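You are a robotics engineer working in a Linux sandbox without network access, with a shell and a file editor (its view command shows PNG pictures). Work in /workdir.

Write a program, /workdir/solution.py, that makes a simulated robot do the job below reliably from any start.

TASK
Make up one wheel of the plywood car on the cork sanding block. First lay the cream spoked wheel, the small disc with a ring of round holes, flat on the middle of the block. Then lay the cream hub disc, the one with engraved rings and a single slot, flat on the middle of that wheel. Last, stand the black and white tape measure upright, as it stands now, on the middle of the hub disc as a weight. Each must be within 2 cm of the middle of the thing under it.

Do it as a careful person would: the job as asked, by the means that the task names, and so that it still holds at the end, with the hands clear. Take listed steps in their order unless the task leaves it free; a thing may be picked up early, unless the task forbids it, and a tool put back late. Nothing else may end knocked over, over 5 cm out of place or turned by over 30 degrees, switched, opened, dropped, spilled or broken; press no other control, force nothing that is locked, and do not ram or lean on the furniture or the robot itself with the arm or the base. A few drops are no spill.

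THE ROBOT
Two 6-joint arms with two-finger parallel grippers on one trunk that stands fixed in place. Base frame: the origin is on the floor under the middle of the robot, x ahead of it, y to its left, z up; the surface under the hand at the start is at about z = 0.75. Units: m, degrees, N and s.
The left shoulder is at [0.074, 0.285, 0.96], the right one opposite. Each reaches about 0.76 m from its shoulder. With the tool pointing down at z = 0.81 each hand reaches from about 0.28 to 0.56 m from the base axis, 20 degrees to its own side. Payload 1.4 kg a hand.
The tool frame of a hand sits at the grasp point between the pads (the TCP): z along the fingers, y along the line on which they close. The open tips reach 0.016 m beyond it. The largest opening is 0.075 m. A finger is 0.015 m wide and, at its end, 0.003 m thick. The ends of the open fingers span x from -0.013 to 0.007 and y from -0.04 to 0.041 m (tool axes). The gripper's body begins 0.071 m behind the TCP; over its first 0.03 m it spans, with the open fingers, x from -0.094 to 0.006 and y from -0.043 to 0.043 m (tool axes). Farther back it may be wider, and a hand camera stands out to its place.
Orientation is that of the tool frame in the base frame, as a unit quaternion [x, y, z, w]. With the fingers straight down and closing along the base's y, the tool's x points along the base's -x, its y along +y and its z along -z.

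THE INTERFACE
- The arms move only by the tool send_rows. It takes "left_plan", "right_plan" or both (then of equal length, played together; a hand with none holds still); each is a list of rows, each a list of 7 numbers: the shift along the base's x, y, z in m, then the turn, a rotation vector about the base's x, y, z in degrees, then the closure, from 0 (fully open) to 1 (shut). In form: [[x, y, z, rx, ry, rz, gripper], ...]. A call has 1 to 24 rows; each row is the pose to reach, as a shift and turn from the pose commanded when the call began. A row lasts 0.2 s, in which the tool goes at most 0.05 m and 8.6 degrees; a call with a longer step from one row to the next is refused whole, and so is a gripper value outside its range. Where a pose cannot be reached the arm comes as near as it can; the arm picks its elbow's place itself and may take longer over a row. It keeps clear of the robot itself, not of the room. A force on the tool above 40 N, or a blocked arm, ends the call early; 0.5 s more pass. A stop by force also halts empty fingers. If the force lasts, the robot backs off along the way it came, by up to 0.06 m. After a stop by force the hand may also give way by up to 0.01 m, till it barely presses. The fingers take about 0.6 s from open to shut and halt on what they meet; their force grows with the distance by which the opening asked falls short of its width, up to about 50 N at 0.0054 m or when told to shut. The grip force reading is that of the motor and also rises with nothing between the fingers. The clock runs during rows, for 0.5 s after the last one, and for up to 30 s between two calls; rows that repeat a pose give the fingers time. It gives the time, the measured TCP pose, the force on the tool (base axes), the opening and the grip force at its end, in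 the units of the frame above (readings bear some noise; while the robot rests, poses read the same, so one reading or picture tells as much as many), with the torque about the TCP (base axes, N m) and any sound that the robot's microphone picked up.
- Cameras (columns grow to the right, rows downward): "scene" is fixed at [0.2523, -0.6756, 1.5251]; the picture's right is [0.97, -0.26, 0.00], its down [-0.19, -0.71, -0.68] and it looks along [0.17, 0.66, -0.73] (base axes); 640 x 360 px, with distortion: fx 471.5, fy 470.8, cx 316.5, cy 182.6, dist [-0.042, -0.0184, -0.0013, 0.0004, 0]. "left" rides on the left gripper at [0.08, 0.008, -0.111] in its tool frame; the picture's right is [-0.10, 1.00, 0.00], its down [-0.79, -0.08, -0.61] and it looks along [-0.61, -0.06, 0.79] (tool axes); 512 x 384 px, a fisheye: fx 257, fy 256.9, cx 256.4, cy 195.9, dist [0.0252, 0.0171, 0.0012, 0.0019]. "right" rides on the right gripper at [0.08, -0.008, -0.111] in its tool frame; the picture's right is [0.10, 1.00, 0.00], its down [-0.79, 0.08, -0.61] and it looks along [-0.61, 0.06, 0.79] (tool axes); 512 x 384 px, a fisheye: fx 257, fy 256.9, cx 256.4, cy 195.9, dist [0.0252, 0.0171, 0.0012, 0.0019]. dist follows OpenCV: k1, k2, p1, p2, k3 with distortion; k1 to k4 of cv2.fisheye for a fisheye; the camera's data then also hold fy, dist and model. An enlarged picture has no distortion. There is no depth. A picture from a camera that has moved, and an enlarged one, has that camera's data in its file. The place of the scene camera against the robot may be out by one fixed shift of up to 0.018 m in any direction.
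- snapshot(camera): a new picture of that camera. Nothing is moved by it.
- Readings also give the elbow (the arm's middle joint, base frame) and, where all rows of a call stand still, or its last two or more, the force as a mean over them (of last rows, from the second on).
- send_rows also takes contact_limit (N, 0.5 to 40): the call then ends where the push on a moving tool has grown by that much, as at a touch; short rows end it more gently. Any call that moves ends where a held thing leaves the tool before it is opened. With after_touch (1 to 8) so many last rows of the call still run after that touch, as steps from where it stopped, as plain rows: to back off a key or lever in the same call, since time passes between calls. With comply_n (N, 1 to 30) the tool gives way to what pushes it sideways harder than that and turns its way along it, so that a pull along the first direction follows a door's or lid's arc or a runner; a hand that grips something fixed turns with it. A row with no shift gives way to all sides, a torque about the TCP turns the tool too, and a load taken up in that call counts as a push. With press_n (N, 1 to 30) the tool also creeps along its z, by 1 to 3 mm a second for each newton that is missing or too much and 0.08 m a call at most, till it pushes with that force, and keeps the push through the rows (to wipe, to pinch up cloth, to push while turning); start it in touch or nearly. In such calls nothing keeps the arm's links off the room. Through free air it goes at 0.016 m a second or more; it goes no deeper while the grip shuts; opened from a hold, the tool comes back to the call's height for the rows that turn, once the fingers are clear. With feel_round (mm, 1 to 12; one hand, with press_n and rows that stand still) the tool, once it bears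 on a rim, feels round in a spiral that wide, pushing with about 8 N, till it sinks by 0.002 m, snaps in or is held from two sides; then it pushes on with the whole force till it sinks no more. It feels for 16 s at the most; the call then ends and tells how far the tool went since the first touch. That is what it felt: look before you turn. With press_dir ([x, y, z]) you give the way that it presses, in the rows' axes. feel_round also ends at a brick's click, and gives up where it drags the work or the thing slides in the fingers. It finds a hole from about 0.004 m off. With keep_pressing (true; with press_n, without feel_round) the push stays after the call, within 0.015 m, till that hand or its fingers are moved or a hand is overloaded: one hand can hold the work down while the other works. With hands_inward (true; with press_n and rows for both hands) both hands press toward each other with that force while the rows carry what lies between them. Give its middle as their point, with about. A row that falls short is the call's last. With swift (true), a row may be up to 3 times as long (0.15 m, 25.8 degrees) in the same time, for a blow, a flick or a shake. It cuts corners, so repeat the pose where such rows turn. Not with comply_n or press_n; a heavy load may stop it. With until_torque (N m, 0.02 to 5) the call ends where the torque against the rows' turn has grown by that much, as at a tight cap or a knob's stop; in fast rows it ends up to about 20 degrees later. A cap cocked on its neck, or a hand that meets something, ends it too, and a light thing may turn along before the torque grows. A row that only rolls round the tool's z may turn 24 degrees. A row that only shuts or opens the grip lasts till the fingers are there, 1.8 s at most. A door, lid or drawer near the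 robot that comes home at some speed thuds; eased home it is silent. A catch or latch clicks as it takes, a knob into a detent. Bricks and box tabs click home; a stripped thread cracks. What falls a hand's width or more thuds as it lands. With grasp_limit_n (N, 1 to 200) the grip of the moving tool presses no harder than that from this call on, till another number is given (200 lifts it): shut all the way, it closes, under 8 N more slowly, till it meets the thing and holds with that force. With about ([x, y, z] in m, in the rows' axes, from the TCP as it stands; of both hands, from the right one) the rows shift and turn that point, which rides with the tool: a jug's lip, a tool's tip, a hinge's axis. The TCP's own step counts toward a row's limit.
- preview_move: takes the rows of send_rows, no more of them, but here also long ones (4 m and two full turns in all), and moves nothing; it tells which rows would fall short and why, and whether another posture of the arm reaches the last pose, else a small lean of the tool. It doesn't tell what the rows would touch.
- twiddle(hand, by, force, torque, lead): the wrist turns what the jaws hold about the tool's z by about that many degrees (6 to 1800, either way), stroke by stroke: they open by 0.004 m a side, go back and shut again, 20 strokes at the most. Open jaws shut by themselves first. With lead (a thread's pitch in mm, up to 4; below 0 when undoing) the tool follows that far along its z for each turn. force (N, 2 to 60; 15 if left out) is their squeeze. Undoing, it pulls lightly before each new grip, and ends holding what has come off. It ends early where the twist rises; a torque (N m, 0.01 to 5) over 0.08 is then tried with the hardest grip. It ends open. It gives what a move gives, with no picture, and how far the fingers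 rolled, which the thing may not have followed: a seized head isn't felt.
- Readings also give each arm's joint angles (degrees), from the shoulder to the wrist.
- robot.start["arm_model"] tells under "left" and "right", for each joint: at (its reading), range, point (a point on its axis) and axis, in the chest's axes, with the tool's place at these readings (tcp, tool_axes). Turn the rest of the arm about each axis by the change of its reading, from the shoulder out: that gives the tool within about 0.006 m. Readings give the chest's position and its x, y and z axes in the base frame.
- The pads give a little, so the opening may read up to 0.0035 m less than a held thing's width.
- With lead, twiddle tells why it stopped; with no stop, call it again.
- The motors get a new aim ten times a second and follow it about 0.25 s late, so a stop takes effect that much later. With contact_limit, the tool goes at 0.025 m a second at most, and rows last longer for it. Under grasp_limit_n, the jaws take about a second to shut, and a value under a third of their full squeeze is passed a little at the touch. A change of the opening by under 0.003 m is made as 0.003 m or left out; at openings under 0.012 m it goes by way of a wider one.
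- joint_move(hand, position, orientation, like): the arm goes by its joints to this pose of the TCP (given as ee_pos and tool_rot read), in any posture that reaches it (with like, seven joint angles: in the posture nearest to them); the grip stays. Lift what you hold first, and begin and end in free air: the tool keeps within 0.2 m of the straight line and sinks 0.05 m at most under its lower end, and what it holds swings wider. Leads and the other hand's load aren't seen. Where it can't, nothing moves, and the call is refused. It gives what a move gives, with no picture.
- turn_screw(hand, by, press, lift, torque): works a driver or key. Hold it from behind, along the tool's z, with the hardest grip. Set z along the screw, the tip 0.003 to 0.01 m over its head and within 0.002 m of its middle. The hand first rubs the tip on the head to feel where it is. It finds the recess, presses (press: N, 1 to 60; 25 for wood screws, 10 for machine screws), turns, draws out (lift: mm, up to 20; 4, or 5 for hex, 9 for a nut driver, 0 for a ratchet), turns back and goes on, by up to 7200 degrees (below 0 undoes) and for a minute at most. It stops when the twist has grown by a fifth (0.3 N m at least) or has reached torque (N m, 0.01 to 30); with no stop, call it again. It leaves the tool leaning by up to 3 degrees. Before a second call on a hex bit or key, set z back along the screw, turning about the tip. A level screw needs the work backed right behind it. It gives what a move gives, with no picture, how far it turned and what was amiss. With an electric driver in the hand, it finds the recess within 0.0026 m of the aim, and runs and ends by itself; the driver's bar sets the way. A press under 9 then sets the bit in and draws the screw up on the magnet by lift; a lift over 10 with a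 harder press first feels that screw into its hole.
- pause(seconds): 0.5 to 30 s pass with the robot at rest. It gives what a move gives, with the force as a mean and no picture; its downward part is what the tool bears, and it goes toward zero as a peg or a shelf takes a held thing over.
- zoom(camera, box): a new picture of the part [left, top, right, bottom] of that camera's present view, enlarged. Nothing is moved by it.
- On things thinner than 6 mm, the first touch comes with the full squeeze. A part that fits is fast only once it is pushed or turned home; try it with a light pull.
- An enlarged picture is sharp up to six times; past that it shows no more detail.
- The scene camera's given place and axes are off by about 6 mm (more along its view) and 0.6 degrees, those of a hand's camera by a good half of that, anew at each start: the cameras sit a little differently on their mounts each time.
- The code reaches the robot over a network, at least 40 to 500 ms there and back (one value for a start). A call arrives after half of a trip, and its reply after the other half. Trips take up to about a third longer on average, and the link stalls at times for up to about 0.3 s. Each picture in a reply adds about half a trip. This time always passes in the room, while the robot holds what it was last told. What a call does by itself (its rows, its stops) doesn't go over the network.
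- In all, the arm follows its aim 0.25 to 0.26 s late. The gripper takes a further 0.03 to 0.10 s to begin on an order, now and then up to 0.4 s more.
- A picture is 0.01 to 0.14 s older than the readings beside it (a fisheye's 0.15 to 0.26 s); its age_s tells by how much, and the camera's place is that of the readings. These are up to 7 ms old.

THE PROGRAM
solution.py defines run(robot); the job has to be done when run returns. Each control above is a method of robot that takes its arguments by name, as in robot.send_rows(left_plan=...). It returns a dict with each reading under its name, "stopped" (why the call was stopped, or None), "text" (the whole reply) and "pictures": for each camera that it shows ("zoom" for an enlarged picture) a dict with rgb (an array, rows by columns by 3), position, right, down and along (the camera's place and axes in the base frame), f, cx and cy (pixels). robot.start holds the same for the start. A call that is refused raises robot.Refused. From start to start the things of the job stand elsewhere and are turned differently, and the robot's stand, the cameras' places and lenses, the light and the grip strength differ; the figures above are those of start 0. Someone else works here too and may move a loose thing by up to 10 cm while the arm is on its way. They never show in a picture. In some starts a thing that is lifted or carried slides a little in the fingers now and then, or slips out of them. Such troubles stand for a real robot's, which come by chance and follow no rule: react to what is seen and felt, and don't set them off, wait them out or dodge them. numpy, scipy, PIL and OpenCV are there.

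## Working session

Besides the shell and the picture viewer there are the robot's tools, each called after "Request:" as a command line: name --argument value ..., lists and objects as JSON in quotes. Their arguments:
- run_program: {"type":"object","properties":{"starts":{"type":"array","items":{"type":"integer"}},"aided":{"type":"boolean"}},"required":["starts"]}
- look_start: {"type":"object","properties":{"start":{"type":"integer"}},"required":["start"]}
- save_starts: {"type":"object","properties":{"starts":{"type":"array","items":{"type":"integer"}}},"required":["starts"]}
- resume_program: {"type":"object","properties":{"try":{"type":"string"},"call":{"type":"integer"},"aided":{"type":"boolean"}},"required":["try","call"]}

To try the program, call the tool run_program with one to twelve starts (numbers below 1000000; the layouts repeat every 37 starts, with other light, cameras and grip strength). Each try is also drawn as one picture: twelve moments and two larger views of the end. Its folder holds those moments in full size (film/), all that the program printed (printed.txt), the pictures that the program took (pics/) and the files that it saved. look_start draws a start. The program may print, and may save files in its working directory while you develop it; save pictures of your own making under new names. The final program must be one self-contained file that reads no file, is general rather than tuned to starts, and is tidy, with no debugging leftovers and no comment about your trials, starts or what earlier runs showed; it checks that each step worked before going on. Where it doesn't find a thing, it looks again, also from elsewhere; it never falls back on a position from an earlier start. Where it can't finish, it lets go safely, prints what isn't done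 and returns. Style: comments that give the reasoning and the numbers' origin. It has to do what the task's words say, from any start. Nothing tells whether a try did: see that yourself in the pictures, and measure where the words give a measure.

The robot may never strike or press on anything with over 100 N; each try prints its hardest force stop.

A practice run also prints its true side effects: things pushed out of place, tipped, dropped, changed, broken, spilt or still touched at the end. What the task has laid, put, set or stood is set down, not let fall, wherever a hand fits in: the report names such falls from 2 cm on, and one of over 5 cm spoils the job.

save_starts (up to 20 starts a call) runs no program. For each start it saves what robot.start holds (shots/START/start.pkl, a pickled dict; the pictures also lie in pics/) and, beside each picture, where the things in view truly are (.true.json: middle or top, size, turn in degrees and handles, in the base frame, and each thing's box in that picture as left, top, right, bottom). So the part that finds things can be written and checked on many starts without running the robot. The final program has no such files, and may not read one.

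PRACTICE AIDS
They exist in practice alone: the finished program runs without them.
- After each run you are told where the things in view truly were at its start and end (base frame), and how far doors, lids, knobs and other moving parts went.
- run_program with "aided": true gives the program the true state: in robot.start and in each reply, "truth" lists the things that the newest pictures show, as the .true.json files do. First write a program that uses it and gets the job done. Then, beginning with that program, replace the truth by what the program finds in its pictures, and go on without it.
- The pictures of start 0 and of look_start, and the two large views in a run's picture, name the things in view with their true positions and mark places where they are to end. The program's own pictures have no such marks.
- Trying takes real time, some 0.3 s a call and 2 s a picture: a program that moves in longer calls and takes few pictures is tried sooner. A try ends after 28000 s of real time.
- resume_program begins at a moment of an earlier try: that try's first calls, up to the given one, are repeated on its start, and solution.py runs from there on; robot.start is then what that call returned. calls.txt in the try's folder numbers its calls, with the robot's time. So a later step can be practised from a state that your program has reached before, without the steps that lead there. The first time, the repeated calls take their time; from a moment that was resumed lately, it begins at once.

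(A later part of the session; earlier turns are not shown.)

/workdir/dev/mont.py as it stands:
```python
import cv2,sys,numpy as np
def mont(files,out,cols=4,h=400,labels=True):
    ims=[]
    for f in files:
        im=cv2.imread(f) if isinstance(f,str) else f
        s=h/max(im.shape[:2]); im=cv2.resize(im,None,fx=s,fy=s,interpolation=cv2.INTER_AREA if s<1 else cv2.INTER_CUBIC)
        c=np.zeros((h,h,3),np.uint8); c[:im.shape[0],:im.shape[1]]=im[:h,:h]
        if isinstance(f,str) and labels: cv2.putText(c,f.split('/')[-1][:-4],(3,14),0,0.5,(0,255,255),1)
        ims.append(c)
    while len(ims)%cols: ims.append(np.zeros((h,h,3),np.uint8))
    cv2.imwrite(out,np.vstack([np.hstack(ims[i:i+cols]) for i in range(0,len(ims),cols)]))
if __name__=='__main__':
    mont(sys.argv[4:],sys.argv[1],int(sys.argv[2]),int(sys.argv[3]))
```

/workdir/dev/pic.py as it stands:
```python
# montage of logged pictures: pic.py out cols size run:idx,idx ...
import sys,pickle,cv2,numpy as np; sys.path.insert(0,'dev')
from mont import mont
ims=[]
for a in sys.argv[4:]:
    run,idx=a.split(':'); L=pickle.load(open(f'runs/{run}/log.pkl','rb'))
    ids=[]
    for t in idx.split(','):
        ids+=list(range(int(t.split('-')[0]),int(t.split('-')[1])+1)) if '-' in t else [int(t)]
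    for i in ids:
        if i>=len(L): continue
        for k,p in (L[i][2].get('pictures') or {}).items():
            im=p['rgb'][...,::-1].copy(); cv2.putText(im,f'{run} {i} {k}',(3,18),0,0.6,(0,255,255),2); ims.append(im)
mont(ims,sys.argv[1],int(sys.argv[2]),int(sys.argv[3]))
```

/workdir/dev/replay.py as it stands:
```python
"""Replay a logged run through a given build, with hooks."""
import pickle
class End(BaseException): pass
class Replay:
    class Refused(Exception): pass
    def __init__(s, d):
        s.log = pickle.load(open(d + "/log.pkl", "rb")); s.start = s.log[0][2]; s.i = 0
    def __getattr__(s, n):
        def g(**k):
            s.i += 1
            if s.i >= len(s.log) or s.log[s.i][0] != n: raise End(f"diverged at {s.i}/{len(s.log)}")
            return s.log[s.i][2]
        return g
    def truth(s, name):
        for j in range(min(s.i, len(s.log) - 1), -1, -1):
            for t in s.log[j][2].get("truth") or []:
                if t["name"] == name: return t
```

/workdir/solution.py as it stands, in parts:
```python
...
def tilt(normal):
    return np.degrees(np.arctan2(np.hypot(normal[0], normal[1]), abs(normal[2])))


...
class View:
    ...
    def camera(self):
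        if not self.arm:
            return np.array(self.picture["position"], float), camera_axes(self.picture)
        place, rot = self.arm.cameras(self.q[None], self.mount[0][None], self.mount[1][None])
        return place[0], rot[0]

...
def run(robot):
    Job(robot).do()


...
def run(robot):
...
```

Request:
run_program --starts '[200,201,202,203,204,205,206,207,208,209,210,211]' --aided true

```text
start 200: the program ran to its end; ended at 259 s after 228 calls; force stops 0; side effects: none; picture: runs/021_start200/film.png
truly, at the start (base frame, m): spoked wheel middle [0.375, -0.069, 0.751], turned 122.0 degrees; sanding block middle [0.374, 0.064, 0.765], turned -147.0 degrees; hub disc middle [0.506, -0.013, 0.751], turned -3.0 degrees; tape measure middle [0.468, 0.23, 0.783], turned 0.0 degrees; side panel middle [0.585, 0.14, 0.807], turned 18.0 degrees; windscreen frame middle [0.585, 0.169, 0.789], turned 108.0 degrees; wing mirror middle [0.566, 0.239, 0.751], turned 40.0 degrees; side panel middle [0.58, 0.156, 0.757], turned 18.0 degrees; steering wheel middle [0.588, 0.155, 0.771], turned 108.0 degrees; dashboard middle [0.566, 0.091, 0.751], turned -109.0 degrees; bulkhead middle [0.608, 0.148, 0.78], turned 108.0 degrees; console rib middle [0.59, 0.09, 0.751], turned -99.0 degrees; display base middle [0.505, -0.555, 0.756], turned -90.0 degrees; belly plate middle [0.622, 0.223, 0.751], turned -78.0 degrees; bonnet middle [0.628, 0.218, 0.76], turned -89.0 degrees; boot lid middle [0.629, 0.229, 0.757], turned -74.0 degrees
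truly, at the end (base frame, m): spoked wheel middle [0.372, 0.064, 0.781], turned 121.0 degrees; sanding block middle [0.374, 0.066, 0.765], turned -147.0 degrees; hub disc middle [0.372, 0.064, 0.784], turned 74.0 degrees; tape measure middle [0.369, 0.066, 0.819], turned 1.0 degrees; display base middle [0.505, -0.555, 0.756], turned -90.0 degrees; instruction sheet middle [0.525, 0.565, 0.75], its own corners [[0.415, 0.631, 0.75], [0.425, 0.484, 0.751], [0.635, 0.499, 0.75], [0.625, 0.646, 0.75]], 100% lying open; spent plywood sheet middle [0.57, 0.375, 0.751], turned 7.0 degrees; wing mirror middle [0.566, 0.239, 0.751], turned 40.0 degrees; axle bar middle [0.58, -0.2, 0.751], turned -90.0 degrees; windscreen frame middle [0.585, 0.169, 0.789], turned 108.0 degrees; side panel middle [0.585, 0.14, 0.807], turned 18.0 degrees
Trouble: the sanding block is no longer where it was
Trouble: the sanding block is no longer where it was

start 201: the program ran to its end; ended at 192 s after 165 calls; force stops 0; side effects: none; picture: runs/021_start201/film.png
truly, at the start (base frame, m): spoked wheel middle [0.472, -0.124, 0.751], turned 98.0 degrees; sanding block middle [0.367, 0.005, 0.765], turned -174.0 degrees; hub disc middle [0.443, 0.123, 0.751], turned -88.0 degrees; tape measure middle [0.374, 0.249, 0.783], turned 0.0 degrees; display base middle [0.505, -0.555, 0.756], turned -90.0 degrees; side panel middle [0.585, 0.14, 0.807], turned 18.0 degrees; windscreen frame middle [0.585, 0.168, 0.789], turned 108.0 degrees; wing mirror middle [0.566, 0.239, 0.751], turned 40.0 degrees; side panel middle [0.58, 0.156, 0.757], turned 18.0 degrees; steering wheel middle [0.588, 0.154, 0.771], turned 108.0 degrees; steering column middle [0.598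, 0.156, 0.771], turned 18.0 degrees; dashboard middle [0.566, 0.091, 0.751], turned -109.0 degrees; bulkhead middle [0.608, 0.148, 0.78], turned 108.0 degrees; front bumper middle [0.609, -0.36, 0.751], turned -90.0 degrees; console rib middle [0.59, 0.09, 0.751], turned -99.0 degrees; rear bumper middle [0.579, -0.3, 0.751], turned -90.0 degrees
truly, at the end (base frame, m): spoked wheel middle [0.367, 0.004, 0.781], turned 98.0 degrees; sanding block middle [0.367, 0.005, 0.765], turned -174.0 degrees; hub disc middle [0.367, 0.004, 0.784], turned -89.0 degrees; tape measure middle [0.365, 0.004, 0.819], turned 2.0 degrees; display base middle [0.505, -0.555, 0.756], turned -90.0 degrees; instruction sheet middle [0.525, 0.565, 0.75], its own corners [[0.415, 0.631, 0.75], [0.426, 0.484, 0.751], [0.635, 0.498, 0.75], [0.625, 0.646, 0.75]], 100% lying open; spent plywood sheet middle [0.57, 0.375, 0.751], turned 7.0 degrees; rear bumper middle [0.579, -0.3, 0.751], turned -90.0 degrees; front bumper middle [0.609, -0.36, 0.751], turned -90.0 degrees; wing mirror middle [0.566, 0.239, 0.751], turned 40.0 degrees; axle bar middle [0.58, -0.2, 0.751], turned -90.0 degrees; windscreen frame middle [0.585, 0.168, 0.789], turned 108.0 degrees; side panel middle [0.585, 0.14, 0.807], turned 18.0 degrees

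start 202: the program ran to its end; ended at 211 s after 178 calls; force stops 0; side effects: none; picture: runs/021_start202/film.png
truly, at the start (base frame, m): spoked wheel middle [0.393, -0.039, 0.751], turned -94.0 degrees; sanding block middle [0.402, 0.061, 0.765], turned 158.0 degrees; hub disc middle [0.484, 0.05, 0.751], turned -158.0 degrees; tape measure middle [0.365, 0.189, 0.783], turned 0.0 degrees; side panel middle [0.585, 0.14, 0.807], turned 18.0 degrees; windscreen frame middle [0.585, 0.169, 0.789], turned 108.0 degrees; steering wheel middle [0.588, 0.155, 0.771], turned 108.0 degrees; side panel middle [0.58, 0.156, 0.757], turned 18.0 degrees; display base middle [0.505, -0.555, 0.756], turned -90.0 degrees; steering column middle [0.598, 0.156, 0.771], turned 18.0 degrees; bulkhead middle [0.608, 0.148, 0.78], turned 108.0 degrees; dashboard middle [0.566, 0.091, 0.751], turned -109.0 degrees; console rib middle [0.59, 0.09, 0.751], turned -99.0 degrees; spent plywood sheet middle [0.57, 0.375, 0.751], turned 7.0 degrees; belly plate middle [0.622, 0.223, 0.751], turned -78.0 degrees; bonnet middle [0.628, 0.218, 0.76], turned -89.0 degrees
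truly, at the end (base frame, m): spoked wheel middle [0.402, 0.059, 0.781], turned -94.0 degrees; sanding block middle [0.402, 0.061, 0.765], turned 158.0 degrees; hub disc middle [0.404, 0.06, 0.784], turned -158.0 degrees; tape measure middle [0.403, 0.06, 0.819], turned 0.0 degrees; display base middle [0.505, -0.555, 0.756], turned -90.0 degrees; instruction sheet middle [0.525, 0.565, 0.75], its own corners [[0.415, 0.631, 0.75], [0.425, 0.484, 0.751], [0.635, 0.499, 0.75], [0.625, 0.646, 0.75]], 100% lying open; spent plywood sheet middle [0.57, 0.375, 0.751], turned 7.0 degrees; rear bumper middle [0.579, -0.3, 0.751], turned -90.0 degrees; wing mirror middle [0.566, 0.239, 0.751], turned 40.0 degrees; front bumper middle [0.61, -0.36, 0.751], turned -90.0 degrees; axle bar middle [0.58, -0.2, 0.751], turned -90.0 degrees; windscreen frame middle [0.585, 0.169, 0.789], turned 108.0 degrees; side panel middle [0.585, 0.14, 0.807], turned 18.0 degrees; side panel middle [0.58, 0.156, 0.757], turned 18.0 degrees; belly plate middle [0.622, 0.223, 0.751], turned -78.0 degrees; boot lid middle [0.629, 0.229, 0.757], turned -74.0 degrees

start 203: the program ran to its end; ended at 225 s after 167 calls; force stops 0; side effects: none; picture: runs/021_start203/film.png
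truly, at the start (base frame, m): spoked wheel middle [0.5, -0.234, 0.751], turned 60.0 degrees; sanding block middle [0.386, -0.084, 0.765], turned -51.0 degrees; hub disc middle [0.546, -0.169, 0.751], turned -51.0 degrees; tape measure middle [0.374, 0.018, 0.783], turned 0.0 degrees; axle bar middle [0.58, -0.25, 0.751], turned -90.0 degrees; side panel middle [0.585, 0.09, 0.807], turned 18.0 degrees; dashboard middle [0.566, 0.041, 0.751], turned -109.0 degrees; rear bumper middle [0.579, -0.35, 0.751], turned -90.0 degrees; floor plate middle [0.597, -0.099, 0.754], turned -123.0 degrees; windscreen frame middle [0.585, 0.118, 0.789], turned 108.0 degrees; seat side middle [0.592, -0.076, 0.751], turned -68.0 degrees; side panel middle [0.58, 0.106, 0.757], turned 18.0 degrees; console rib middle [0.59, 0.04, 0.751], turned -99.0 degrees; steering wheel middle [0.588, 0.104, 0.771], turned 108.0 degrees; nose panel middle [0.631, -0.25, 0.751], turned -90.0 degrees; steering column middle [0.598, 0.106, 0.771], turned 18.0 degrees
truly, at the end (base frame, m): spoked wheel middle [0.386, -0.086, 0.781], turned 60.0 degrees; sanding block middle [0.386, -0.084, 0.765], turned -51.0 degrees; hub disc middle [0.387, -0.085, 0.784], turned -16.0 degrees; tape measure middle [0.389, -0.083, 0.819], turned 0.0 degrees; instruction sheet middle [0.525, 0.515, 0.75], its own corners [[0.415, 0.581, 0.75], [0.426, 0.434, 0.751], [0.635, 0.448, 0.75], [0.625, 0.596, 0.75]], 100% lying open; display base middle [0.505, -0.605, 0.756], turned -90.0 degrees; rear bumper middle [0.579, -0.35, 0.751], turned -90.0 degrees; spent plywood sheet middle [0.57, 0.325, 0.751], turned 7.0 degrees; front bumper middle [0.609, -0.41, 0.751], turned -90.0 degrees; axle bar middle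 [0.58, -0.25, 0.751], turned -90.0 degrees; wing mirror middle [0.566, 0.189, 0.751], turned 40.0 degrees; nose panel middle [0.631, -0.25, 0.751], turned -90.0 degrees; wood chip middle [0.478, -0.076, 0.751], turned -102.0 degrees

start 204: the program ran to its end; ended at 224 s after 181 calls; force stops 0; side effects: none; picture: runs/021_start204/film.png
truly, at the start (base frame, m): spoked wheel middle [0.536, -0.087, 0.751], turned -30.0 degrees; sanding block middle [0.369, -0.056, 0.765], turned -63.0 degrees; hub disc middle [0.469, -0.037, 0.751], turned -175.0 degrees; tape measure middle [0.418, 0.086, 0.783], turned 0.0 degrees; side panel middle [0.585, 0.09, 0.807], turned 18.0 degrees; windscreen frame middle [0.585, 0.118, 0.789], turned 108.0 degrees; side panel middle [0.58, 0.106, 0.757], turned 18.0 degrees; steering wheel middle [0.588, 0.104, 0.771], turned 108.0 degrees; wing mirror middle [0.566, 0.189, 0.751], turned 40.0 degrees; dashboard middle [0.566, 0.041, 0.751], turned -109.0 degrees; steering column middle [0.598, 0.106, 0.771], turned 18.0 degrees; bulkhead middle [0.608, 0.098, 0.78], turned 108.0 degrees; console rib middle [0.59, 0.04, 0.751], turned -99.0 degrees; seat side middle [0.592, -0.076, 0.751], turned -68.0 degrees; floor plate middle [0.597, -0.099, 0.754], turned -123.0 degrees; belly plate middle [0.622, 0.173, 0.751], turned -78.0 degrees
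truly, at the end (base frame, m): spoked wheel middle [0.37, -0.053, 0.781], turned -64.0 degrees; sanding block middle [0.369, -0.056, 0.765], turned -63.0 degrees; hub disc middle [0.37, -0.052, 0.784], turned -165.0 degrees; tape measure middle [0.37, -0.052, 0.819], turned 0.0 degrees; instruction sheet middle [0.525, 0.515, 0.75], its own corners [[0.415, 0.581, 0.75], [0.426, 0.434, 0.751], [0.635, 0.448, 0.75], [0.625, 0.596, 0.75]], 100% lying open; display base middle [0.505, -0.605, 0.756], turned -90.0 degrees; spent plywood sheet middle [0.57, 0.325, 0.751], turned 7.0 degrees; rear bumper middle [0.579, -0.35, 0.751], turned -90.0 degrees; front bumper middle [0.609, -0.41, 0.751], turned -90.0 degrees; axle bar middle [0.58, -0.25, 0.751], turned -90.0 degrees; wing mirror middle [0.566, 0.189, 0.751], turned 40.0 degrees

start 205: the program ran to its end; ended at 266 s after 183 calls; force stops 0; side effects: none; picture: runs/021_start205/film.png
truly, at the start (base frame, m): spoked wheel middle [0.401, -0.189, 0.751], turned 63.0 degrees; sanding block middle [0.401, -0.091, 0.765], turned -128.0 degrees; hub disc middle [0.526, -0.189, 0.751], turned 119.0 degrees; tape measure middle [0.447, 0.057, 0.783], turned 0.0 degrees; axle bar middle [0.58, -0.3, 0.751], turned -90.0 degrees; side panel middle [0.585, 0.04, 0.807], turned 18.0 degrees; rear bumper middle [0.579, -0.4, 0.751], turned -90.0 degrees; floor plate middle [0.597, -0.149, 0.754], turned -123.0 degrees; windscreen frame middle [0.585, 0.068, 0.789], turned 108.0 degrees; seat side middle [0.592, -0.126, 0.751], turned -68.0 degrees; dashboard middle [0.566, -0.009, 0.751], turned -109.0 degrees; nose panel middle [0.631, -0.3, 0.751], turned -90.0 degrees; side panel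 middle [0.58, 0.056, 0.757], turned 18.0 degrees; steering wheel middle [0.588, 0.054, 0.771], turned 108.0 degrees; wing mirror middle [0.566, 0.139, 0.751], turned 40.0 degrees; console rib middle [0.59, -0.01, 0.751], turned -99.0 degrees
truly, at the end (base frame, m): spoked wheel middle [0.398, -0.092, 0.781], turned 63.0 degrees; sanding block middle [0.401, -0.091, 0.765], turned -128.0 degrees; hub disc middle [0.398, -0.093, 0.784], turned 169.0 degrees; tape measure middle [0.396, -0.095, 0.819], turned 0.0 degrees; instruction sheet middle [0.525, 0.465, 0.75], its own corners [[0.415, 0.531, 0.75], [0.426, 0.384, 0.751], [0.635, 0.398, 0.75], [0.625, 0.546, 0.75]], 100% lying open; rear bumper middle [0.579, -0.4, 0.751], turned -90.0 degrees; display base middle [0.505, -0.655, 0.756], turned -90.0 degrees; axle bar middle [0.58, -0.3, 0.751], turned -90.0 degrees; spent plywood sheet middle [0.57, 0.275, 0.751], turned 7.0 degrees; front bumper middle [0.609, -0.46, 0.751], turned -90.0 degrees; wood chip middle [0.478, -0.126, 0.751], turned -102.0 degrees; nose panel middle [0.631, -0.3, 0.751], turned -90.0 degrees

start 206: the program ran to its end; ended at 213 s after 175 calls; force stops 0; side effects: none; picture: runs/021_start206/film.png
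truly, at the start (base frame, m): spoked wheel middle [0.524, -0.027, 0.751], turned 150.0 degrees; sanding block middle [0.424, -0.014, 0.765], turned 77.0 degrees; hub disc middle [0.519, 0.077, 0.751], turned -95.0 degrees; tape measure middle [0.377, 0.28, 0.783], turned 0.0 degrees; side panel middle [0.585, 0.14, 0.807], turned 18.0 degrees; windscreen frame middle [0.585, 0.169, 0.789], turned 108.0 degrees; steering wheel middle [0.588, 0.155, 0.771], turned 108.0 degrees; side panel middle [0.58, 0.156, 0.757], turned 18.0 degrees; steering column middle [0.598, 0.156, 0.771], turned 18.0 degrees; dashboard middle [0.566, 0.091, 0.751], turned -109.0 degrees; bulkhead middle [0.608, 0.148, 0.78], turned 108.0 degrees; display base middle [0.505, -0.555, 0.756], turned -90.0 degrees; console rib middle [0.59, 0.09, 0.751], turned -99.0 degrees; belly plate middle [0.622, 0.223, 0.751], turned -78.0 degrees; bonnet middle [0.628, 0.218, 0.76], turned -89.0 degrees; spent plywood sheet middle [0.57, 0.375, 0.751], turned 7.0 degrees
truly, at the end (base frame, m): spoked wheel middle [0.421, -0.012, 0.781], turned 149.0 degrees; sanding block middle [0.424, -0.014, 0.765], turned 77.0 degrees; hub disc middle [0.419, -0.014, 0.784], turned -65.0 degrees; tape measure middle [0.42, -0.014, 0.819], turned 0.0 degrees; display base middle [0.505, -0.555, 0.756], turned -90.0 degrees; instruction sheet middle [0.525, 0.565, 0.75], its own corners [[0.415, 0.631, 0.75], [0.425, 0.484, 0.751], [0.635, 0.499, 0.75], [0.625, 0.646, 0.75]], 100% lying open; spent plywood sheet middle [0.57, 0.375, 0.751], turned 7.0 degrees; rear bumper middle [0.579, -0.3, 0.751], turned -90.0 degrees; front bumper middle [0.61, -0.36, 0.751], turned -90.0 degrees; wing mirror middle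 [0.566, 0.239, 0.751], turned 40.0 degrees; axle bar middle [0.58, -0.2, 0.751], turned -90.0 degrees; windscreen frame middle [0.585, 0.169, 0.789], turned 108.0 degrees; side panel middle [0.585, 0.14, 0.807], turned 18.0 degrees

start 207: the program ran to its end; ended at 342 s after 251 calls; force stops 0; side effects: none; picture: runs/021_start207/film.png
truly, at the start (base frame, m): spoked wheel middle [0.516, -0.204, 0.751], turned -53.0 degrees; sanding block middle [0.367, -0.132, 0.765], turned 63.0 degrees; hub disc middle [0.48, -0.021, 0.751], turned -89.0 degrees; tape measure middle [0.373, 0.192, 0.783], turned 0.0 degrees; side panel middle [0.585, 0.04, 0.807], turned 18.0 degrees; windscreen frame middle [0.585, 0.068, 0.789], turned 108.0 degrees; side panel middle [0.58, 0.056, 0.757], turned 18.0 degrees; steering wheel middle [0.588, 0.054, 0.771], turned 108.0 degrees; dashboard middle [0.566, -0.009, 0.751], turned -109.0 degrees; steering column middle [0.598, 0.056, 0.771], turned 18.0 degrees; bulkhead middle [0.608, 0.048, 0.78], turned 108.0 degrees; console rib middle [0.59, -0.01, 0.751], turned -99.0 degrees; belly plate middle [0.622, 0.123, 0.751], turned -78.0 degrees; spent plywood sheet middle [0.57, 0.275, 0.751], turned 7.0 degrees; bonnet middle [0.628, 0.118, 0.76], turned -89.0 degrees; boot lid middle [0.629, 0.129, 0.757], turned -74.0 degrees
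truly, at the end (base frame, m): spoked wheel middle [0.367, -0.132, 0.781], turned -60.0 degrees; sanding block middle [0.371, -0.131, 0.765], turned 67.0 degrees; hub disc middle [0.367, -0.131, 0.784], turned -88.0 degrees; tape measure middle [0.366, -0.13, 0.819], turned 0.0 degrees; instruction sheet middle [0.525, 0.465, 0.75], its own corners [[0.415, 0.531, 0.75], [0.426, 0.384, 0.751], [0.635, 0.398, 0.75], [0.625, 0.546, 0.75]], 100% lying open; rear bumper middle [0.579, -0.4, 0.751], turned -90.0 degrees; display base middle [0.505, -0.655, 0.756], turned -90.0 degrees; spent plywood sheet middle [0.57, 0.275, 0.751], turned 7.0 degrees; axle bar middle [0.58, -0.3, 0.751], turned -90.0 degrees; front bumper middle [0.609, -0.46, 0.751], turned -90.0 degrees; nose panel middle [0.631, -0.3, 0.751], turned -90.0 degrees; wing mirror middle [0.566, 0.139, 0.751], turned 40.0 degrees
Trouble: the right arm stopped in row 8 (right hand): the held thing left the tool; the commanded pose is now the measured one
Trouble: the left arm stopped in row 6 (left hand): the held thing left the tool; the commanded pose is now the measured one

start 208: the program ran to its end; ended at 201 s after 162 calls; force stops 0; side effects: none; picture: runs/021_start208/film.png
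truly, at the start (base frame, m): spoked wheel middle [0.535, -0.077, 0.751], turned -102.0 degrees; sanding block middle [0.395, -0.014, 0.765], turned 52.0 degrees; hub disc middle [0.486, -0.125, 0.751], turned -54.0 degrees; tape measure middle [0.441, 0.212, 0.783], turned 0.0 degrees; side panel middle [0.585, 0.09, 0.807], turned 18.0 degrees; windscreen frame middle [0.585, 0.118, 0.789], turned 108.0 degrees; display base middle [0.505, -0.605, 0.756], turned -90.0 degrees; side panel middle [0.58, 0.106, 0.757], turned 18.0 degrees; steering wheel middle [0.588, 0.104, 0.771], turned 108.0 degrees; dashboard middle [0.566, 0.041, 0.751], turned -109.0 degrees; bulkhead middle [0.608, 0.098, 0.78], turned 108.0 degrees; console rib middle [0.59, 0.04, 0.751], turned -99.0 degrees; belly plate middle [0.622, 0.173, 0.751], turned -78.0 degrees; bonnet middle [0.628, 0.168, 0.76], turned -89.0 degrees; rear bumper middle [0.579, -0.35, 0.751], turned -90.0 degrees; boot lid middle [0.629, 0.179, 0.757], turned -74.0 degrees
truly, at the end (base frame, m): spoked wheel middle [0.389, -0.016, 0.781], turned -102.0 degrees; sanding block middle [0.395, -0.014, 0.765], turned 52.0 degrees; hub disc middle [0.389, -0.017, 0.784], turned -54.0 degrees; tape measure middle [0.386, -0.015, 0.819], turned 1.0 degrees; instruction sheet middle [0.525, 0.515, 0.75], its own corners [[0.415, 0.581, 0.75], [0.426, 0.434, 0.751], [0.635, 0.448, 0.75], [0.625, 0.596, 0.75]], 100% lying open; display base middle [0.505, -0.605, 0.756], turned -90.0 degrees; rear bumper middle [0.579, -0.35, 0.751], turned -90.0 degrees; spent plywood sheet middle [0.57, 0.325, 0.751], turned 7.0 degrees; front bumper middle [0.609, -0.41, 0.751], turned -90.0 degrees; axle bar middle [0.58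, -0.25, 0.751], turned -90.0 degrees; wing mirror middle [0.566, 0.189, 0.751], turned 40.0 degrees; nose panel middle [0.631, -0.25, 0.751], turned -90.0 degrees

start 209: the program ran to its end; ended at 250 s after 206 calls; force stops 0; side effects: none; picture: runs/021_start209/film.png
truly, at the start (base frame, m): spoked wheel middle [0.426, -0.104, 0.751], turned -43.0 degrees; sanding block middle [0.415, -0.018, 0.765], turned -93.0 degrees; hub disc middle [0.526, -0.078, 0.751], turned -167.0 degrees; tape measure middle [0.418, 0.25, 0.783], turned 0.0 degrees; side panel middle [0.585, 0.09, 0.807], turned 18.0 degrees; windscreen frame middle [0.585, 0.118, 0.789], turned 108.0 degrees; wing mirror middle [0.566, 0.189, 0.751], turned 40.0 degrees; side panel middle [0.58, 0.106, 0.757], turned 18.0 degrees; seat side middle [0.592, -0.076, 0.751], turned -68.0 degrees; floor plate middle [0.597, -0.099, 0.754], turned -123.0 degrees; dashboard middle [0.566, 0.041, 0.751], turned -109.0 degrees; axle bar middle [0.58, -0.25, 0.751], turned -90.0 degrees; bulkhead middle [0.608, 0.098, 0.78], turned 108.0 degrees; console rib middle [0.59, 0.04, 0.751], turned -99.0 degrees; wing mirror middle [0.605, -0.04, 0.751], turned -116.0 degrees; spent plywood sheet middle [0.57, 0.325, 0.751], turned 7.0 degrees
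truly, at the end (base frame, m): spoked wheel middle [0.412, -0.02, 0.781], turned -40.0 degrees; sanding block middle [0.414, -0.019, 0.765], turned -93.0 degrees; hub disc middle [0.414, -0.019, 0.784], turned -174.0 degrees; tape measure middle [0.413, -0.018, 0.819], turned 1.0 degrees; instruction sheet middle [0.525, 0.515, 0.75], its own corners [[0.415, 0.581, 0.75], [0.426, 0.434, 0.751], [0.635, 0.448, 0.75], [0.625, 0.596, 0.75]], 100% lying open; display base middle [0.505, -0.605, 0.756], turned -90.0 degrees; rear bumper middle [0.579, -0.35, 0.751], turned -90.0 degrees; spent plywood sheet middle [0.57, 0.325, 0.751], turned 7.0 degrees; front bumper middle [0.609, -0.41, 0.751], turned -90.0 degrees; axle bar middle [0.58, -0.25, 0.751], turned -90.0 degrees; wing mirror middle [0.566, 0.189, 0.751], turned 40.0 degrees; nose panel middle [0.631, -0.25, 0.751], turned -90.0 degrees
Trouble: the right arm stopped in row 8 (right hand): the held thing left the tool; the commanded pose is now the measured one

start 210: the program ran to its end; ended at 240 s after 187 calls; force stops 0; side effects: none; picture: runs/021_start210/film.png
truly, at the start (base frame, m): spoked wheel middle [0.413, -0.216, 0.751], turned -20.0 degrees; sanding block middle [0.382, -0.098, 0.765], turned -97.0 degrees; hub disc middle [0.471, -0.009, 0.751], turned 82.0 degrees; tape measure middle [0.436, 0.047, 0.783], turned 0.0 degrees; side panel middle [0.585, 0.09, 0.807], turned 18.0 degrees; windscreen frame middle [0.585, 0.118, 0.789], turned 108.0 degrees; side panel middle [0.58, 0.106, 0.757], turned 18.0 degrees; steering wheel middle [0.588, 0.104, 0.771], turned 108.0 degrees; dashboard middle [0.566, 0.041, 0.751], turned -109.0 degrees; wing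 mirror middle [0.566, 0.189, 0.751], turned 40.0 degrees; axle bar middle [0.58, -0.25, 0.751], turned -90.0 degrees; steering column middle [0.598, 0.106, 0.771], turned 18.0 degrees; bulkhead middle [0.608, 0.098, 0.78], turned 108.0 degrees; console rib middle [0.59, 0.04, 0.751], turned -99.0 degrees; rear bumper middle [0.579, -0.35, 0.751], turned -90.0 degrees; belly plate middle [0.622, 0.173, 0.751], turned -78.0 degrees
truly, at the end (base frame, m): spoked wheel middle [0.382, -0.099, 0.781], turned -20.0 degrees; sanding block middle [0.382, -0.098, 0.765], turned -97.0 degrees; hub disc middle [0.382, -0.1, 0.784], turned 82.0 degrees; tape measure middle [0.383, -0.101, 0.819], turned 0.0 degrees; instruction sheet middle [0.525, 0.515, 0.75], its own corners [[0.415, 0.581, 0.75], [0.426, 0.434, 0.751], [0.635, 0.448, 0.75], [0.625, 0.596, 0.75]], 100% lying open; display base middle [0.505, -0.605, 0.756], turned -90.0 degrees; spent plywood sheet middle [0.57, 0.325, 0.751], turned 7.0 degrees; rear bumper middle [0.579, -0.35, 0.751], turned -90.0 degrees; front bumper middle [0.609, -0.41, 0.751], turned -90.0 degrees; axle bar middle [0.58, -0.25, 0.751], turned -90.0 degrees; wing mirror middle [0.566, 0.189, 0.751], turned 40.0 degrees; nose panel middle [0.631, -0.25, 0.751], turned -90.0 degrees

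start 211: the program ran to its end; ended at 287 s after 213 calls; force stops 0; side effects: none; picture: runs/021_start211/film.png
truly, at the start (base frame, m): spoked wheel middle [0.384, -0.127, 0.751], turned 135.0 degrees; sanding block middle [0.369, -0.007, 0.765], turned 12.0 degrees; hub disc middle [0.502, -0.043, 0.751], turned 80.0 degrees; tape measure middle [0.431, 0.1, 0.783], turned 0.0 degrees; side panel middle [0.585, 0.09, 0.807], turned 18.0 degrees; windscreen frame middle [0.585, 0.118, 0.789], turned 108.0 degrees; dashboard middle [0.566, 0.041, 0.751], turned -109.0 degrees; side panel middle [0.58, 0.106, 0.757], turned 18.0 degrees; steering wheel middle [0.588, 0.104, 0.771], turned 108.0 degrees; bulkhead middle [0.608, 0.098, 0.78], turned 108.0 degrees; console rib middle [0.59, 0.04, 0.751], turned -99.0 degrees; seat side middle [0.592, -0.076, 0.751], turned -68.0 degrees; floor plate middle [0.597, -0.099, 0.754], turned -123.0 degrees; axle bar middle [0.58, -0.25, 0.751], turned -90.0 degrees; belly plate middle [0.622, 0.173, 0.751], turned -78.0 degrees; bonnet middle [0.628, 0.168, 0.76], turned -89.0 degrees
truly, at the end (base frame, m): spoked wheel middle [0.369, -0.009, 0.781], turned 139.0 degrees; sanding block middle [0.369, -0.007, 0.765], turned 12.0 degrees; hub disc middle [0.369, -0.009, 0.784], turned 150.0 degrees; tape measure middle [0.367, -0.008, 0.819], turned 0.0 degrees; instruction sheet middle [0.525, 0.515, 0.75], its own corners [[0.415, 0.581, 0.75], [0.426, 0.434, 0.751], [0.635, 0.448, 0.75], [0.625, 0.596, 0.75]], 100% lying open; display base middle [0.505, -0.605, 0.756], turned -90.0 degrees; spent plywood sheet middle [0.57, 0.325, 0.751], turned 7.0 degrees; rear bumper middle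 [0.579, -0.35, 0.751], turned -90.0 degrees; front bumper middle [0.609, -0.41, 0.751], turned -90.0 degrees; axle bar middle [0.58, -0.25, 0.751], turned -90.0 degrees; wing mirror middle [0.566, 0.189, 0.751], turned 40.0 degrees
Trouble: the hub disc is no longer where it was
```

```bash
cd /workdir && python dev/events.py 021 | cut -c1-330; grep -n -B9 -A6 "Trouble" runs/021_start200/out.txt | cut -c1-170; echo ======; grep -n -B9 -A8 "Trouble" runs/021_start211/out.txt | cut -c1-170
```

```text
021_start200 
021_start201 
021_start202 
021_start203 
021_start204 106-107 hub disc [-1. -2.  0.] 0d
021_start205 
021_start206 
021_start207 70 STOP stopped in row 8 (right hand): the held thing left the tool; the commanded pose ; 98-99 spoked wheel [ 2. -2.  0.] 1d; 98-99 sanding block [ 2. -3.  0.] 1d; 101-102 sanding block [3. 2. 0.] 0d; 109 STOP stopped in row 6 (left hand): the held thing left the tool; the commanded pose i; 136-137 sanding block [-
021_start208 61-62 spoked wheel [2. 1. 1.] 0d
021_start209 62-63 spoked wheel [3. 3. 1.] 8d; 70 STOP stopped in row 8 (right hand): the held thing left the tool; the commanded pose 
021_start210 
021_start211 150-151 tape measure [2. 0. 1.] 0d; 153-154 tape measure [-5. -5. -1.] 0d; 154-155 tape measure [2. 2. 2.] 0d; 156-157 tape measure [ 0. -1. -4.] 0d
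5-[16] solid left tape measure [467.  232.1 783.8] -178 0.56
6-[17] disc left spoked wheel raw [375.5 -72.5 754.2] 0.53 cal [373.7 -73.3 753.5] 0.04 True
7-[22] disc left spoked wheel raw [375.9 -72.7 753. ] 0.4 cal [375.5 -71.6 752.8] 0.11 True
8-[26] tips right True [  9.6   0.9 -11.7]
9-[30] disc right spoked wheel raw [375.3 -53.5 753.8] 3.06 cal [377.9 -70.8 753. ] 0.01 True
10-[34] disc right spoked wheel raw [381.1 -72.5 753.9] 0.34 cal [380.6 -76.4 753.1] 0.1 True
11-[37] solid right tape measure [490.  231.8 783.8] 0 0.53
12-[38] disc right spoked wheel raw [382.1 -73.3 753.6] 0.79 cal [377.8 -75.4 752.8] 0.09 True
13-[38] STEP spoked wheel arm costs [inf inf] t 46.5
14:Trouble: the sanding block is no longer where it was
15-[64] solid scene sanding block [775.9 499.9 765. ] -179 0.9
16-[64] STEP spoked wheel arm costs [inf inf] t 68.7
17:Trouble: the sanding block is no longer where it was
18-[88] solid scene sanding block [387.   63.5 765. ] 33 0.76
19-[88] STEP spoked wheel arm costs [27.1 25.3] t 86.6
20-[93] solid right sanding block [377.5  58.2 765. ] 31 0.89
21-[94] disc right spoked wheel raw [375.9 -73.9 753.2] 0.42 cal [377.7 -73.6 753.2] 0.4 True
22-[98]  review 0 [0. 0. 0.] tilt 0.0 cream 0
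23-[102] disc right spoked wheel raw [378.5 -75.9 753.3] 0.15 cal [378.7 -76.  753.3] 0.14 True
======
72-[143]  put [431.2 104.4 788.8] 0 1.9
73-[143]   routes [31.  28.7 32.1 32.4  3.9 35.8]
74-[145]   share 0.94
75-[145]   held tape measure moved [ 0.   0.  -0.1] at [362.8  79.6 841.5] tilt 1.9 0.0318 False
76-[147]   share 0.93
77-[147]   held tape measure moved [ 0.   0.  -1.6] at [426.9  12.2 841.7] tilt 0.9 0.0318 False
78-[149]   share 0.95
79-[149]   held tape measure moved [0.  0.  1.1] at [428.  102.9 840.9] tilt 0.7 0.0318 False
80-[158]   release miss [0.8 0.7 2.1] F [4.2, 5.8, 2.4]
81:Trouble: the hub disc is no longer where it was
82-[161] STEP tape measure arm costs [5.1 7.9] t 217.7
83-[166] solid left sanding block [365.5 -10.3 765. ] 11 0.74
84-[166] solid left tape measure [432.3  94.7 783.8] -2 0.81
85-[167] disc on disc [367.3 -13.1 784.7] 0.17 [367.  -12.6 786. ]
86-[171]  review 2 [ 1.4 -2.3 19.5] tilt 0.0 cream 0
87-[174] solid left sanding block [366.5  -5.7 765. ] 13 0.69
88-[174] solid left tape measure [429.4  97.  783.8] -2 0.73
89-[174]  grip left 1.8 [429.4  97.  791.8] -2.1298670450752866 5
```

```bash
cd /workdir && head -5 runs/021_start200/out.txt; sed -n 60,72p runs/021_start211/out.txt | cut -c1-170; python - <<'E'
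import pickle
for r,a,b in (('021_start200',0,12),('021_start200',50,90),('021_start211',135,146)):
    L=pickle.load(open(f'runs/{r}/log.pkl','rb'))
    print(r,[(i,L[i][0][:4],L[i][1].get('camera','')[:1]) for i in range(a,b)])
E
```

```text
[1] solid scene sanding block [775.9 499.9 765. ] -179 0.9
[7] solid scene tape measure [479.8 227.7 783.8] 169 0.47
[9] tips left True [ 3.  -1.3 -5.8]
[13] disc left spoked wheel raw [378.1 -80.2 756.8] 2.51 cal [373.5 -72.8 753. ] 0.01 True
[16] solid left tape measure [467.  232.1 783.8] -178 0.56
[117] STEP tape measure arm costs [5.2 4. ] t 160.0
[120] solid right tape measure [429.  106.3 783.8] 3 0.64
[120]  grip right 3.9 [429.  106.3 791.8] 2.6399419381396854 25
[124] solid right tape measure [433.  104.8 783.8] -4 0.9
[125]   clasp [430.6 105.3 783.8] -0.2 0.9
[133]   clasp [429.7 104.3 783.8] -0.6 0.93
[134]   width 0.0318
[134]  put [368.2  -4.  827.2] 0 1.9
[134]   routes [ 1.  32.   2.1  3.1  3.9  4.9]
[136]   share 0.95
[136]   held tape measure moved [0.  0.  2.4] at [427.7 101.7 830.7] tilt 1.0 0.0318 False
[139] solid right sanding block [367.5  -1.3 765. ] 12 0.75
[143]  put [431.2 104.4 788.8] 0 1.9
021_start200 [(0, 'star', ''), (1, 'snap', 's'), (2, 'snap', 's'), (3, 'zoom', 's'), (4, 'zoom', 's'), (5, 'snap', 's'), (6, 'zoom', 's'), (7, 'snap', 's'), (8, 'send', ''), (9, 'zoom', 'l'), (10, 'send', ''), (11, 'paus', '')]
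021_start200 [(50, 'snap', 'l'), (51, 'zoom', 'l'), (52, 'zoom', 'l'), (53, 'zoom', 'l'), (54, 'zoom', 'l'), (55, 'zoom', 'l'), (56, 'send', ''), (57, 'paus', ''), (58, 'snap', 'l'), (59, 'zoom', 'l'), (60, 'zoom', 'l'), (61, 'zoom', 'l'), (62, 'zoom', 'l'), (63, 'zoom', 'l'), (64, 'snap', 's'), (65, 'send', ''), (66, 'paus', ''), (67, 'snap', 'l'), (68, 'zoom', 'l'), (69, 'zoom', 'l'), (70, 'zoom', 'l'), (71, 'zoom', 'l'), (72, 'zoom', 'l'), (73, 'send', ''), (74, 'paus', ''), (75, 'snap', 'l'), (76, 'zoom', 'l'), (77, 'zoom', 'l'), (78, 'zoom', 'l'), (79, 'zoom', 'l'), (80, 'send', ''), (81, 'paus', ''), (82, 'snap', 'l'), (83, 'zoom', 'l'), (84, 'zoom', 'l'), (85, 'zoom', 'l'), (86, 'zoom', 'l'), (87, 'zoom', 'l'), (88, 'snap', 's'), (89, 'send', '')]
021_start211 [(135, 'send', ''), (136, 'snap', 'r'), (137, 'send', ''), (138, 'paus', ''), (139, 'snap', 'r'), (140, 'zoom', 'r'), (141, 'zoom', 'r'), (142, 'zoom', 'r'), (143, 'zoom', 'r'), (144, 'send', ''), (145, 'snap', 'r')]
```

```bash
cd /workdir && python dev/pic.py tmp/m.png 3 512 021_start200:1,88,50 021_start211:139-143
```

```text
(no output)
```

View /workdir/tmp/m.png

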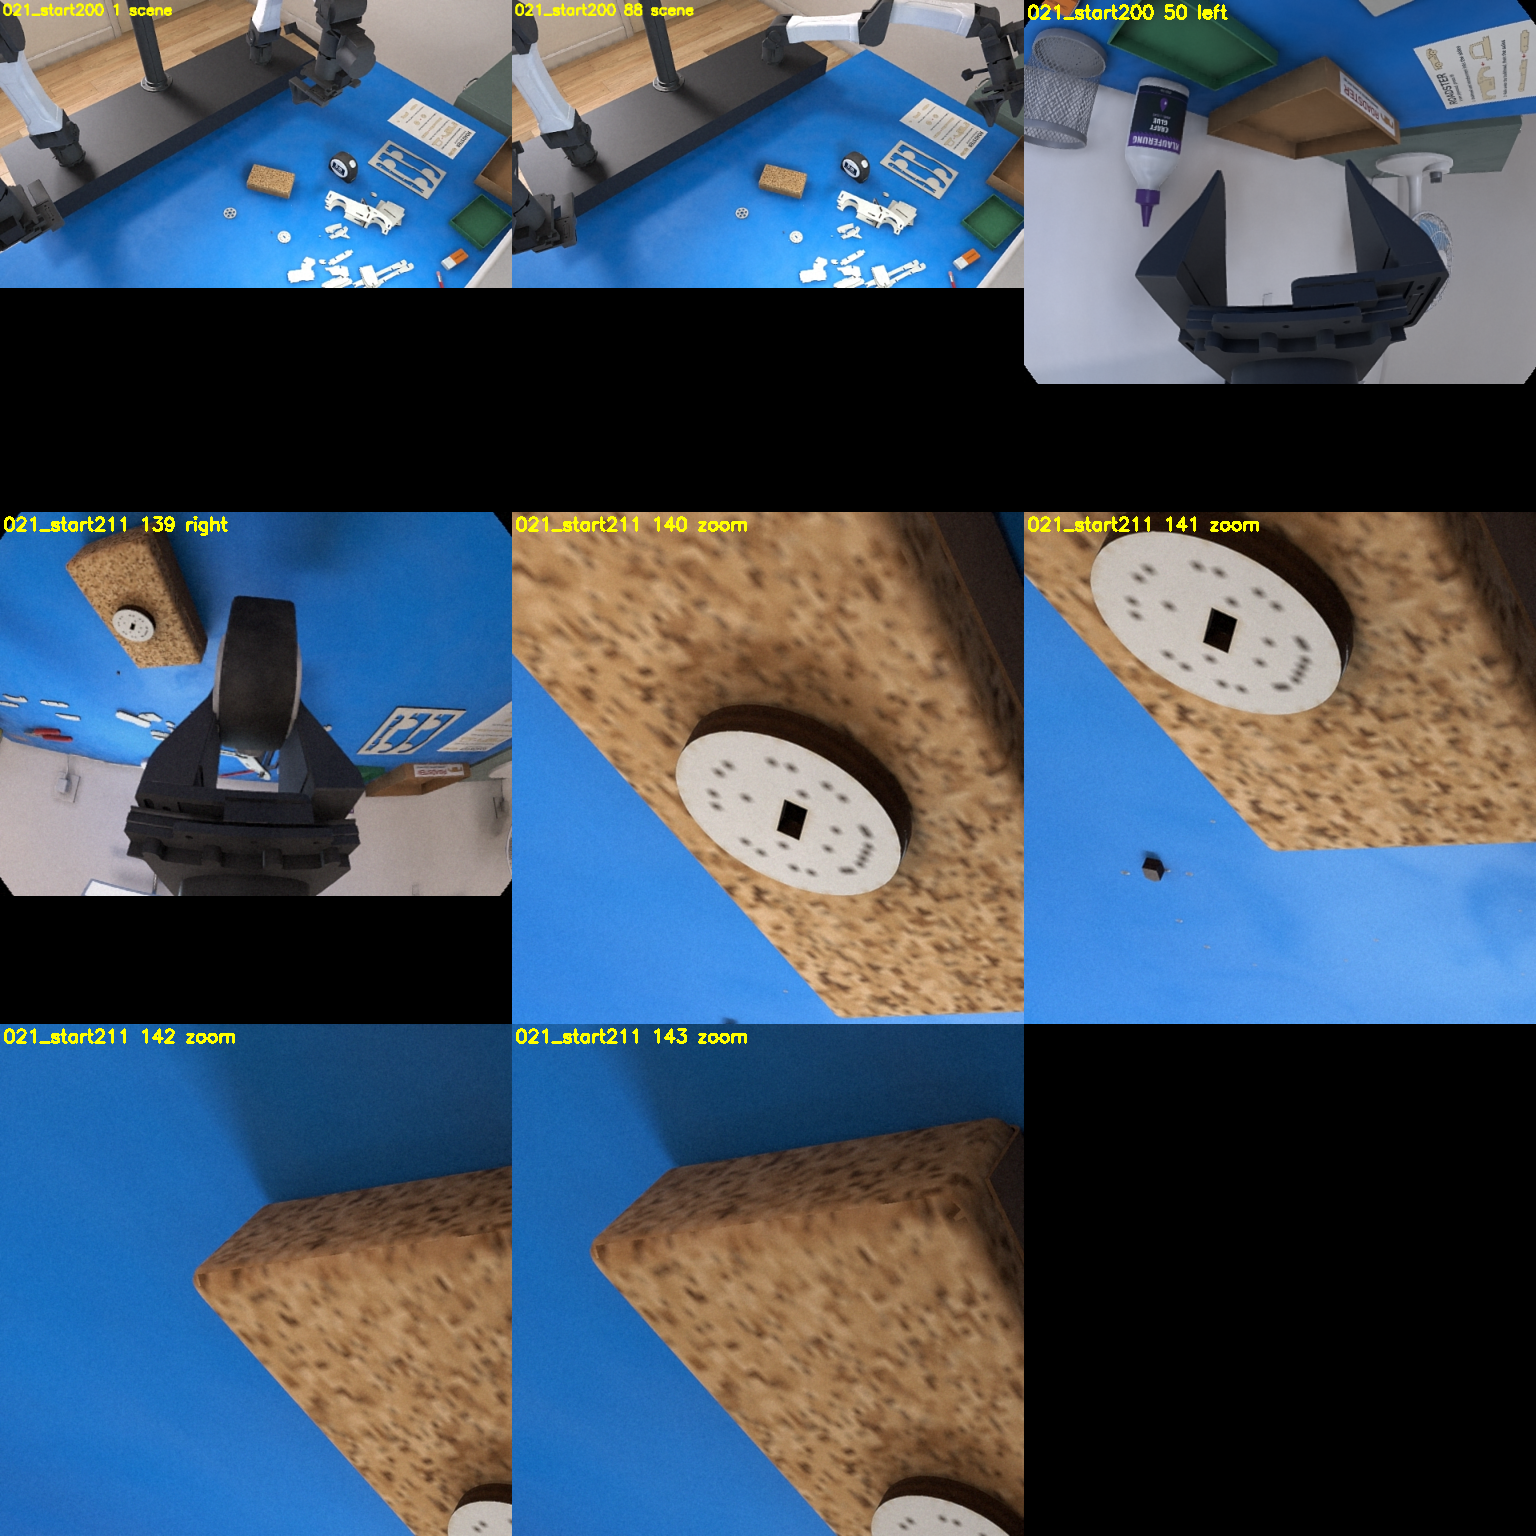

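```bash
cd /workdir && cat > tmp/dbg211.py <<'E'
import sys, pickle, importlib.util, os, numpy as np
sys.path.insert(0,'/workdir/dev')
from replay import Replay, End
d=os.path.abspath(sys.argv[1]); I=set(map(int,sys.argv[2].split(',')))
spec=importlib.util.spec_from_file_location('s',d+'/solution.py'); s=importlib.util.module_from_spec(spec); spec.loader.exec_module(s)
R=Replay(d)
P=lambda *a: print(*a,file=sys.stderr)
o=s.round_spots; f=s.fit_rim; rd=s.read_disc
def rs(view,centre,reach,count=5):
    r=o(view,centre,reach,count)
    if R.i in I: P(R.i,'spots',centre*1000,reach,[(p*1000,round(x*1000,1)) for p,x in r],'truth',R.truth('hub disc')['centre'])
    return r
def fr(view,cream,middle,normal,radius):
    r=f(view,cream,middle,normal,radius)
    if R.i in I: P('  rim',middle*1000,r[0]*1000,'tilt',s.tilt(view.camera()[1]@r[1]),'support',r[2])
    return r
def rdd(*a):
    r=rd(*a)
    if R.i in I: P('  ->',r and r.name)
    if R.i>max(I): raise End('done')
    return r
s.round_spots=rs; s.fit_rim=fr; s.read_disc=rdd
wd='/tmp/rp_'+os.path.basename(d); os.makedirs(wd,exist_ok=True); os.chdir(wd)
try: s.run(R)
except End as e: print(e)
E
python tmp/dbg211.py runs/021_start211 139,140,141
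```

```text
done139 spots [366.7  -4.  786. ] 0.14 [(array([367.7,  -4. , 786. ]), 15.1), (array([403.7,  -5. , 786. ]), 15.8), (array([324.7, -24. , 786. ]), 14.4), (array([326.7, -11. , 786. ]), 16.5)] truth [0.369, -0.009, 0.784]
140 spots [367.7  -4.  786. ] 0.012 [(array([368.7,  -4. , 786. ]), 15.1)] truth [0.369, -0.009, 0.784]
  rim [-86.3 -56.6 161.4] [-14.2  -3.5  -4.7] tilt 3.551398720105374e-15 support 0.0
  -> None
141 spots [403.7  -5.  786. ] 0.012 [(array([403.7,  -4. , 786. ]), 15.1)] truth [0.369, -0.009, 0.784]
  rim [-89.3 -39.9 192.7] [-91.3 -41.5 196.7] tilt 4.047333769056483 support 0.17777777777777778
  -> None
```

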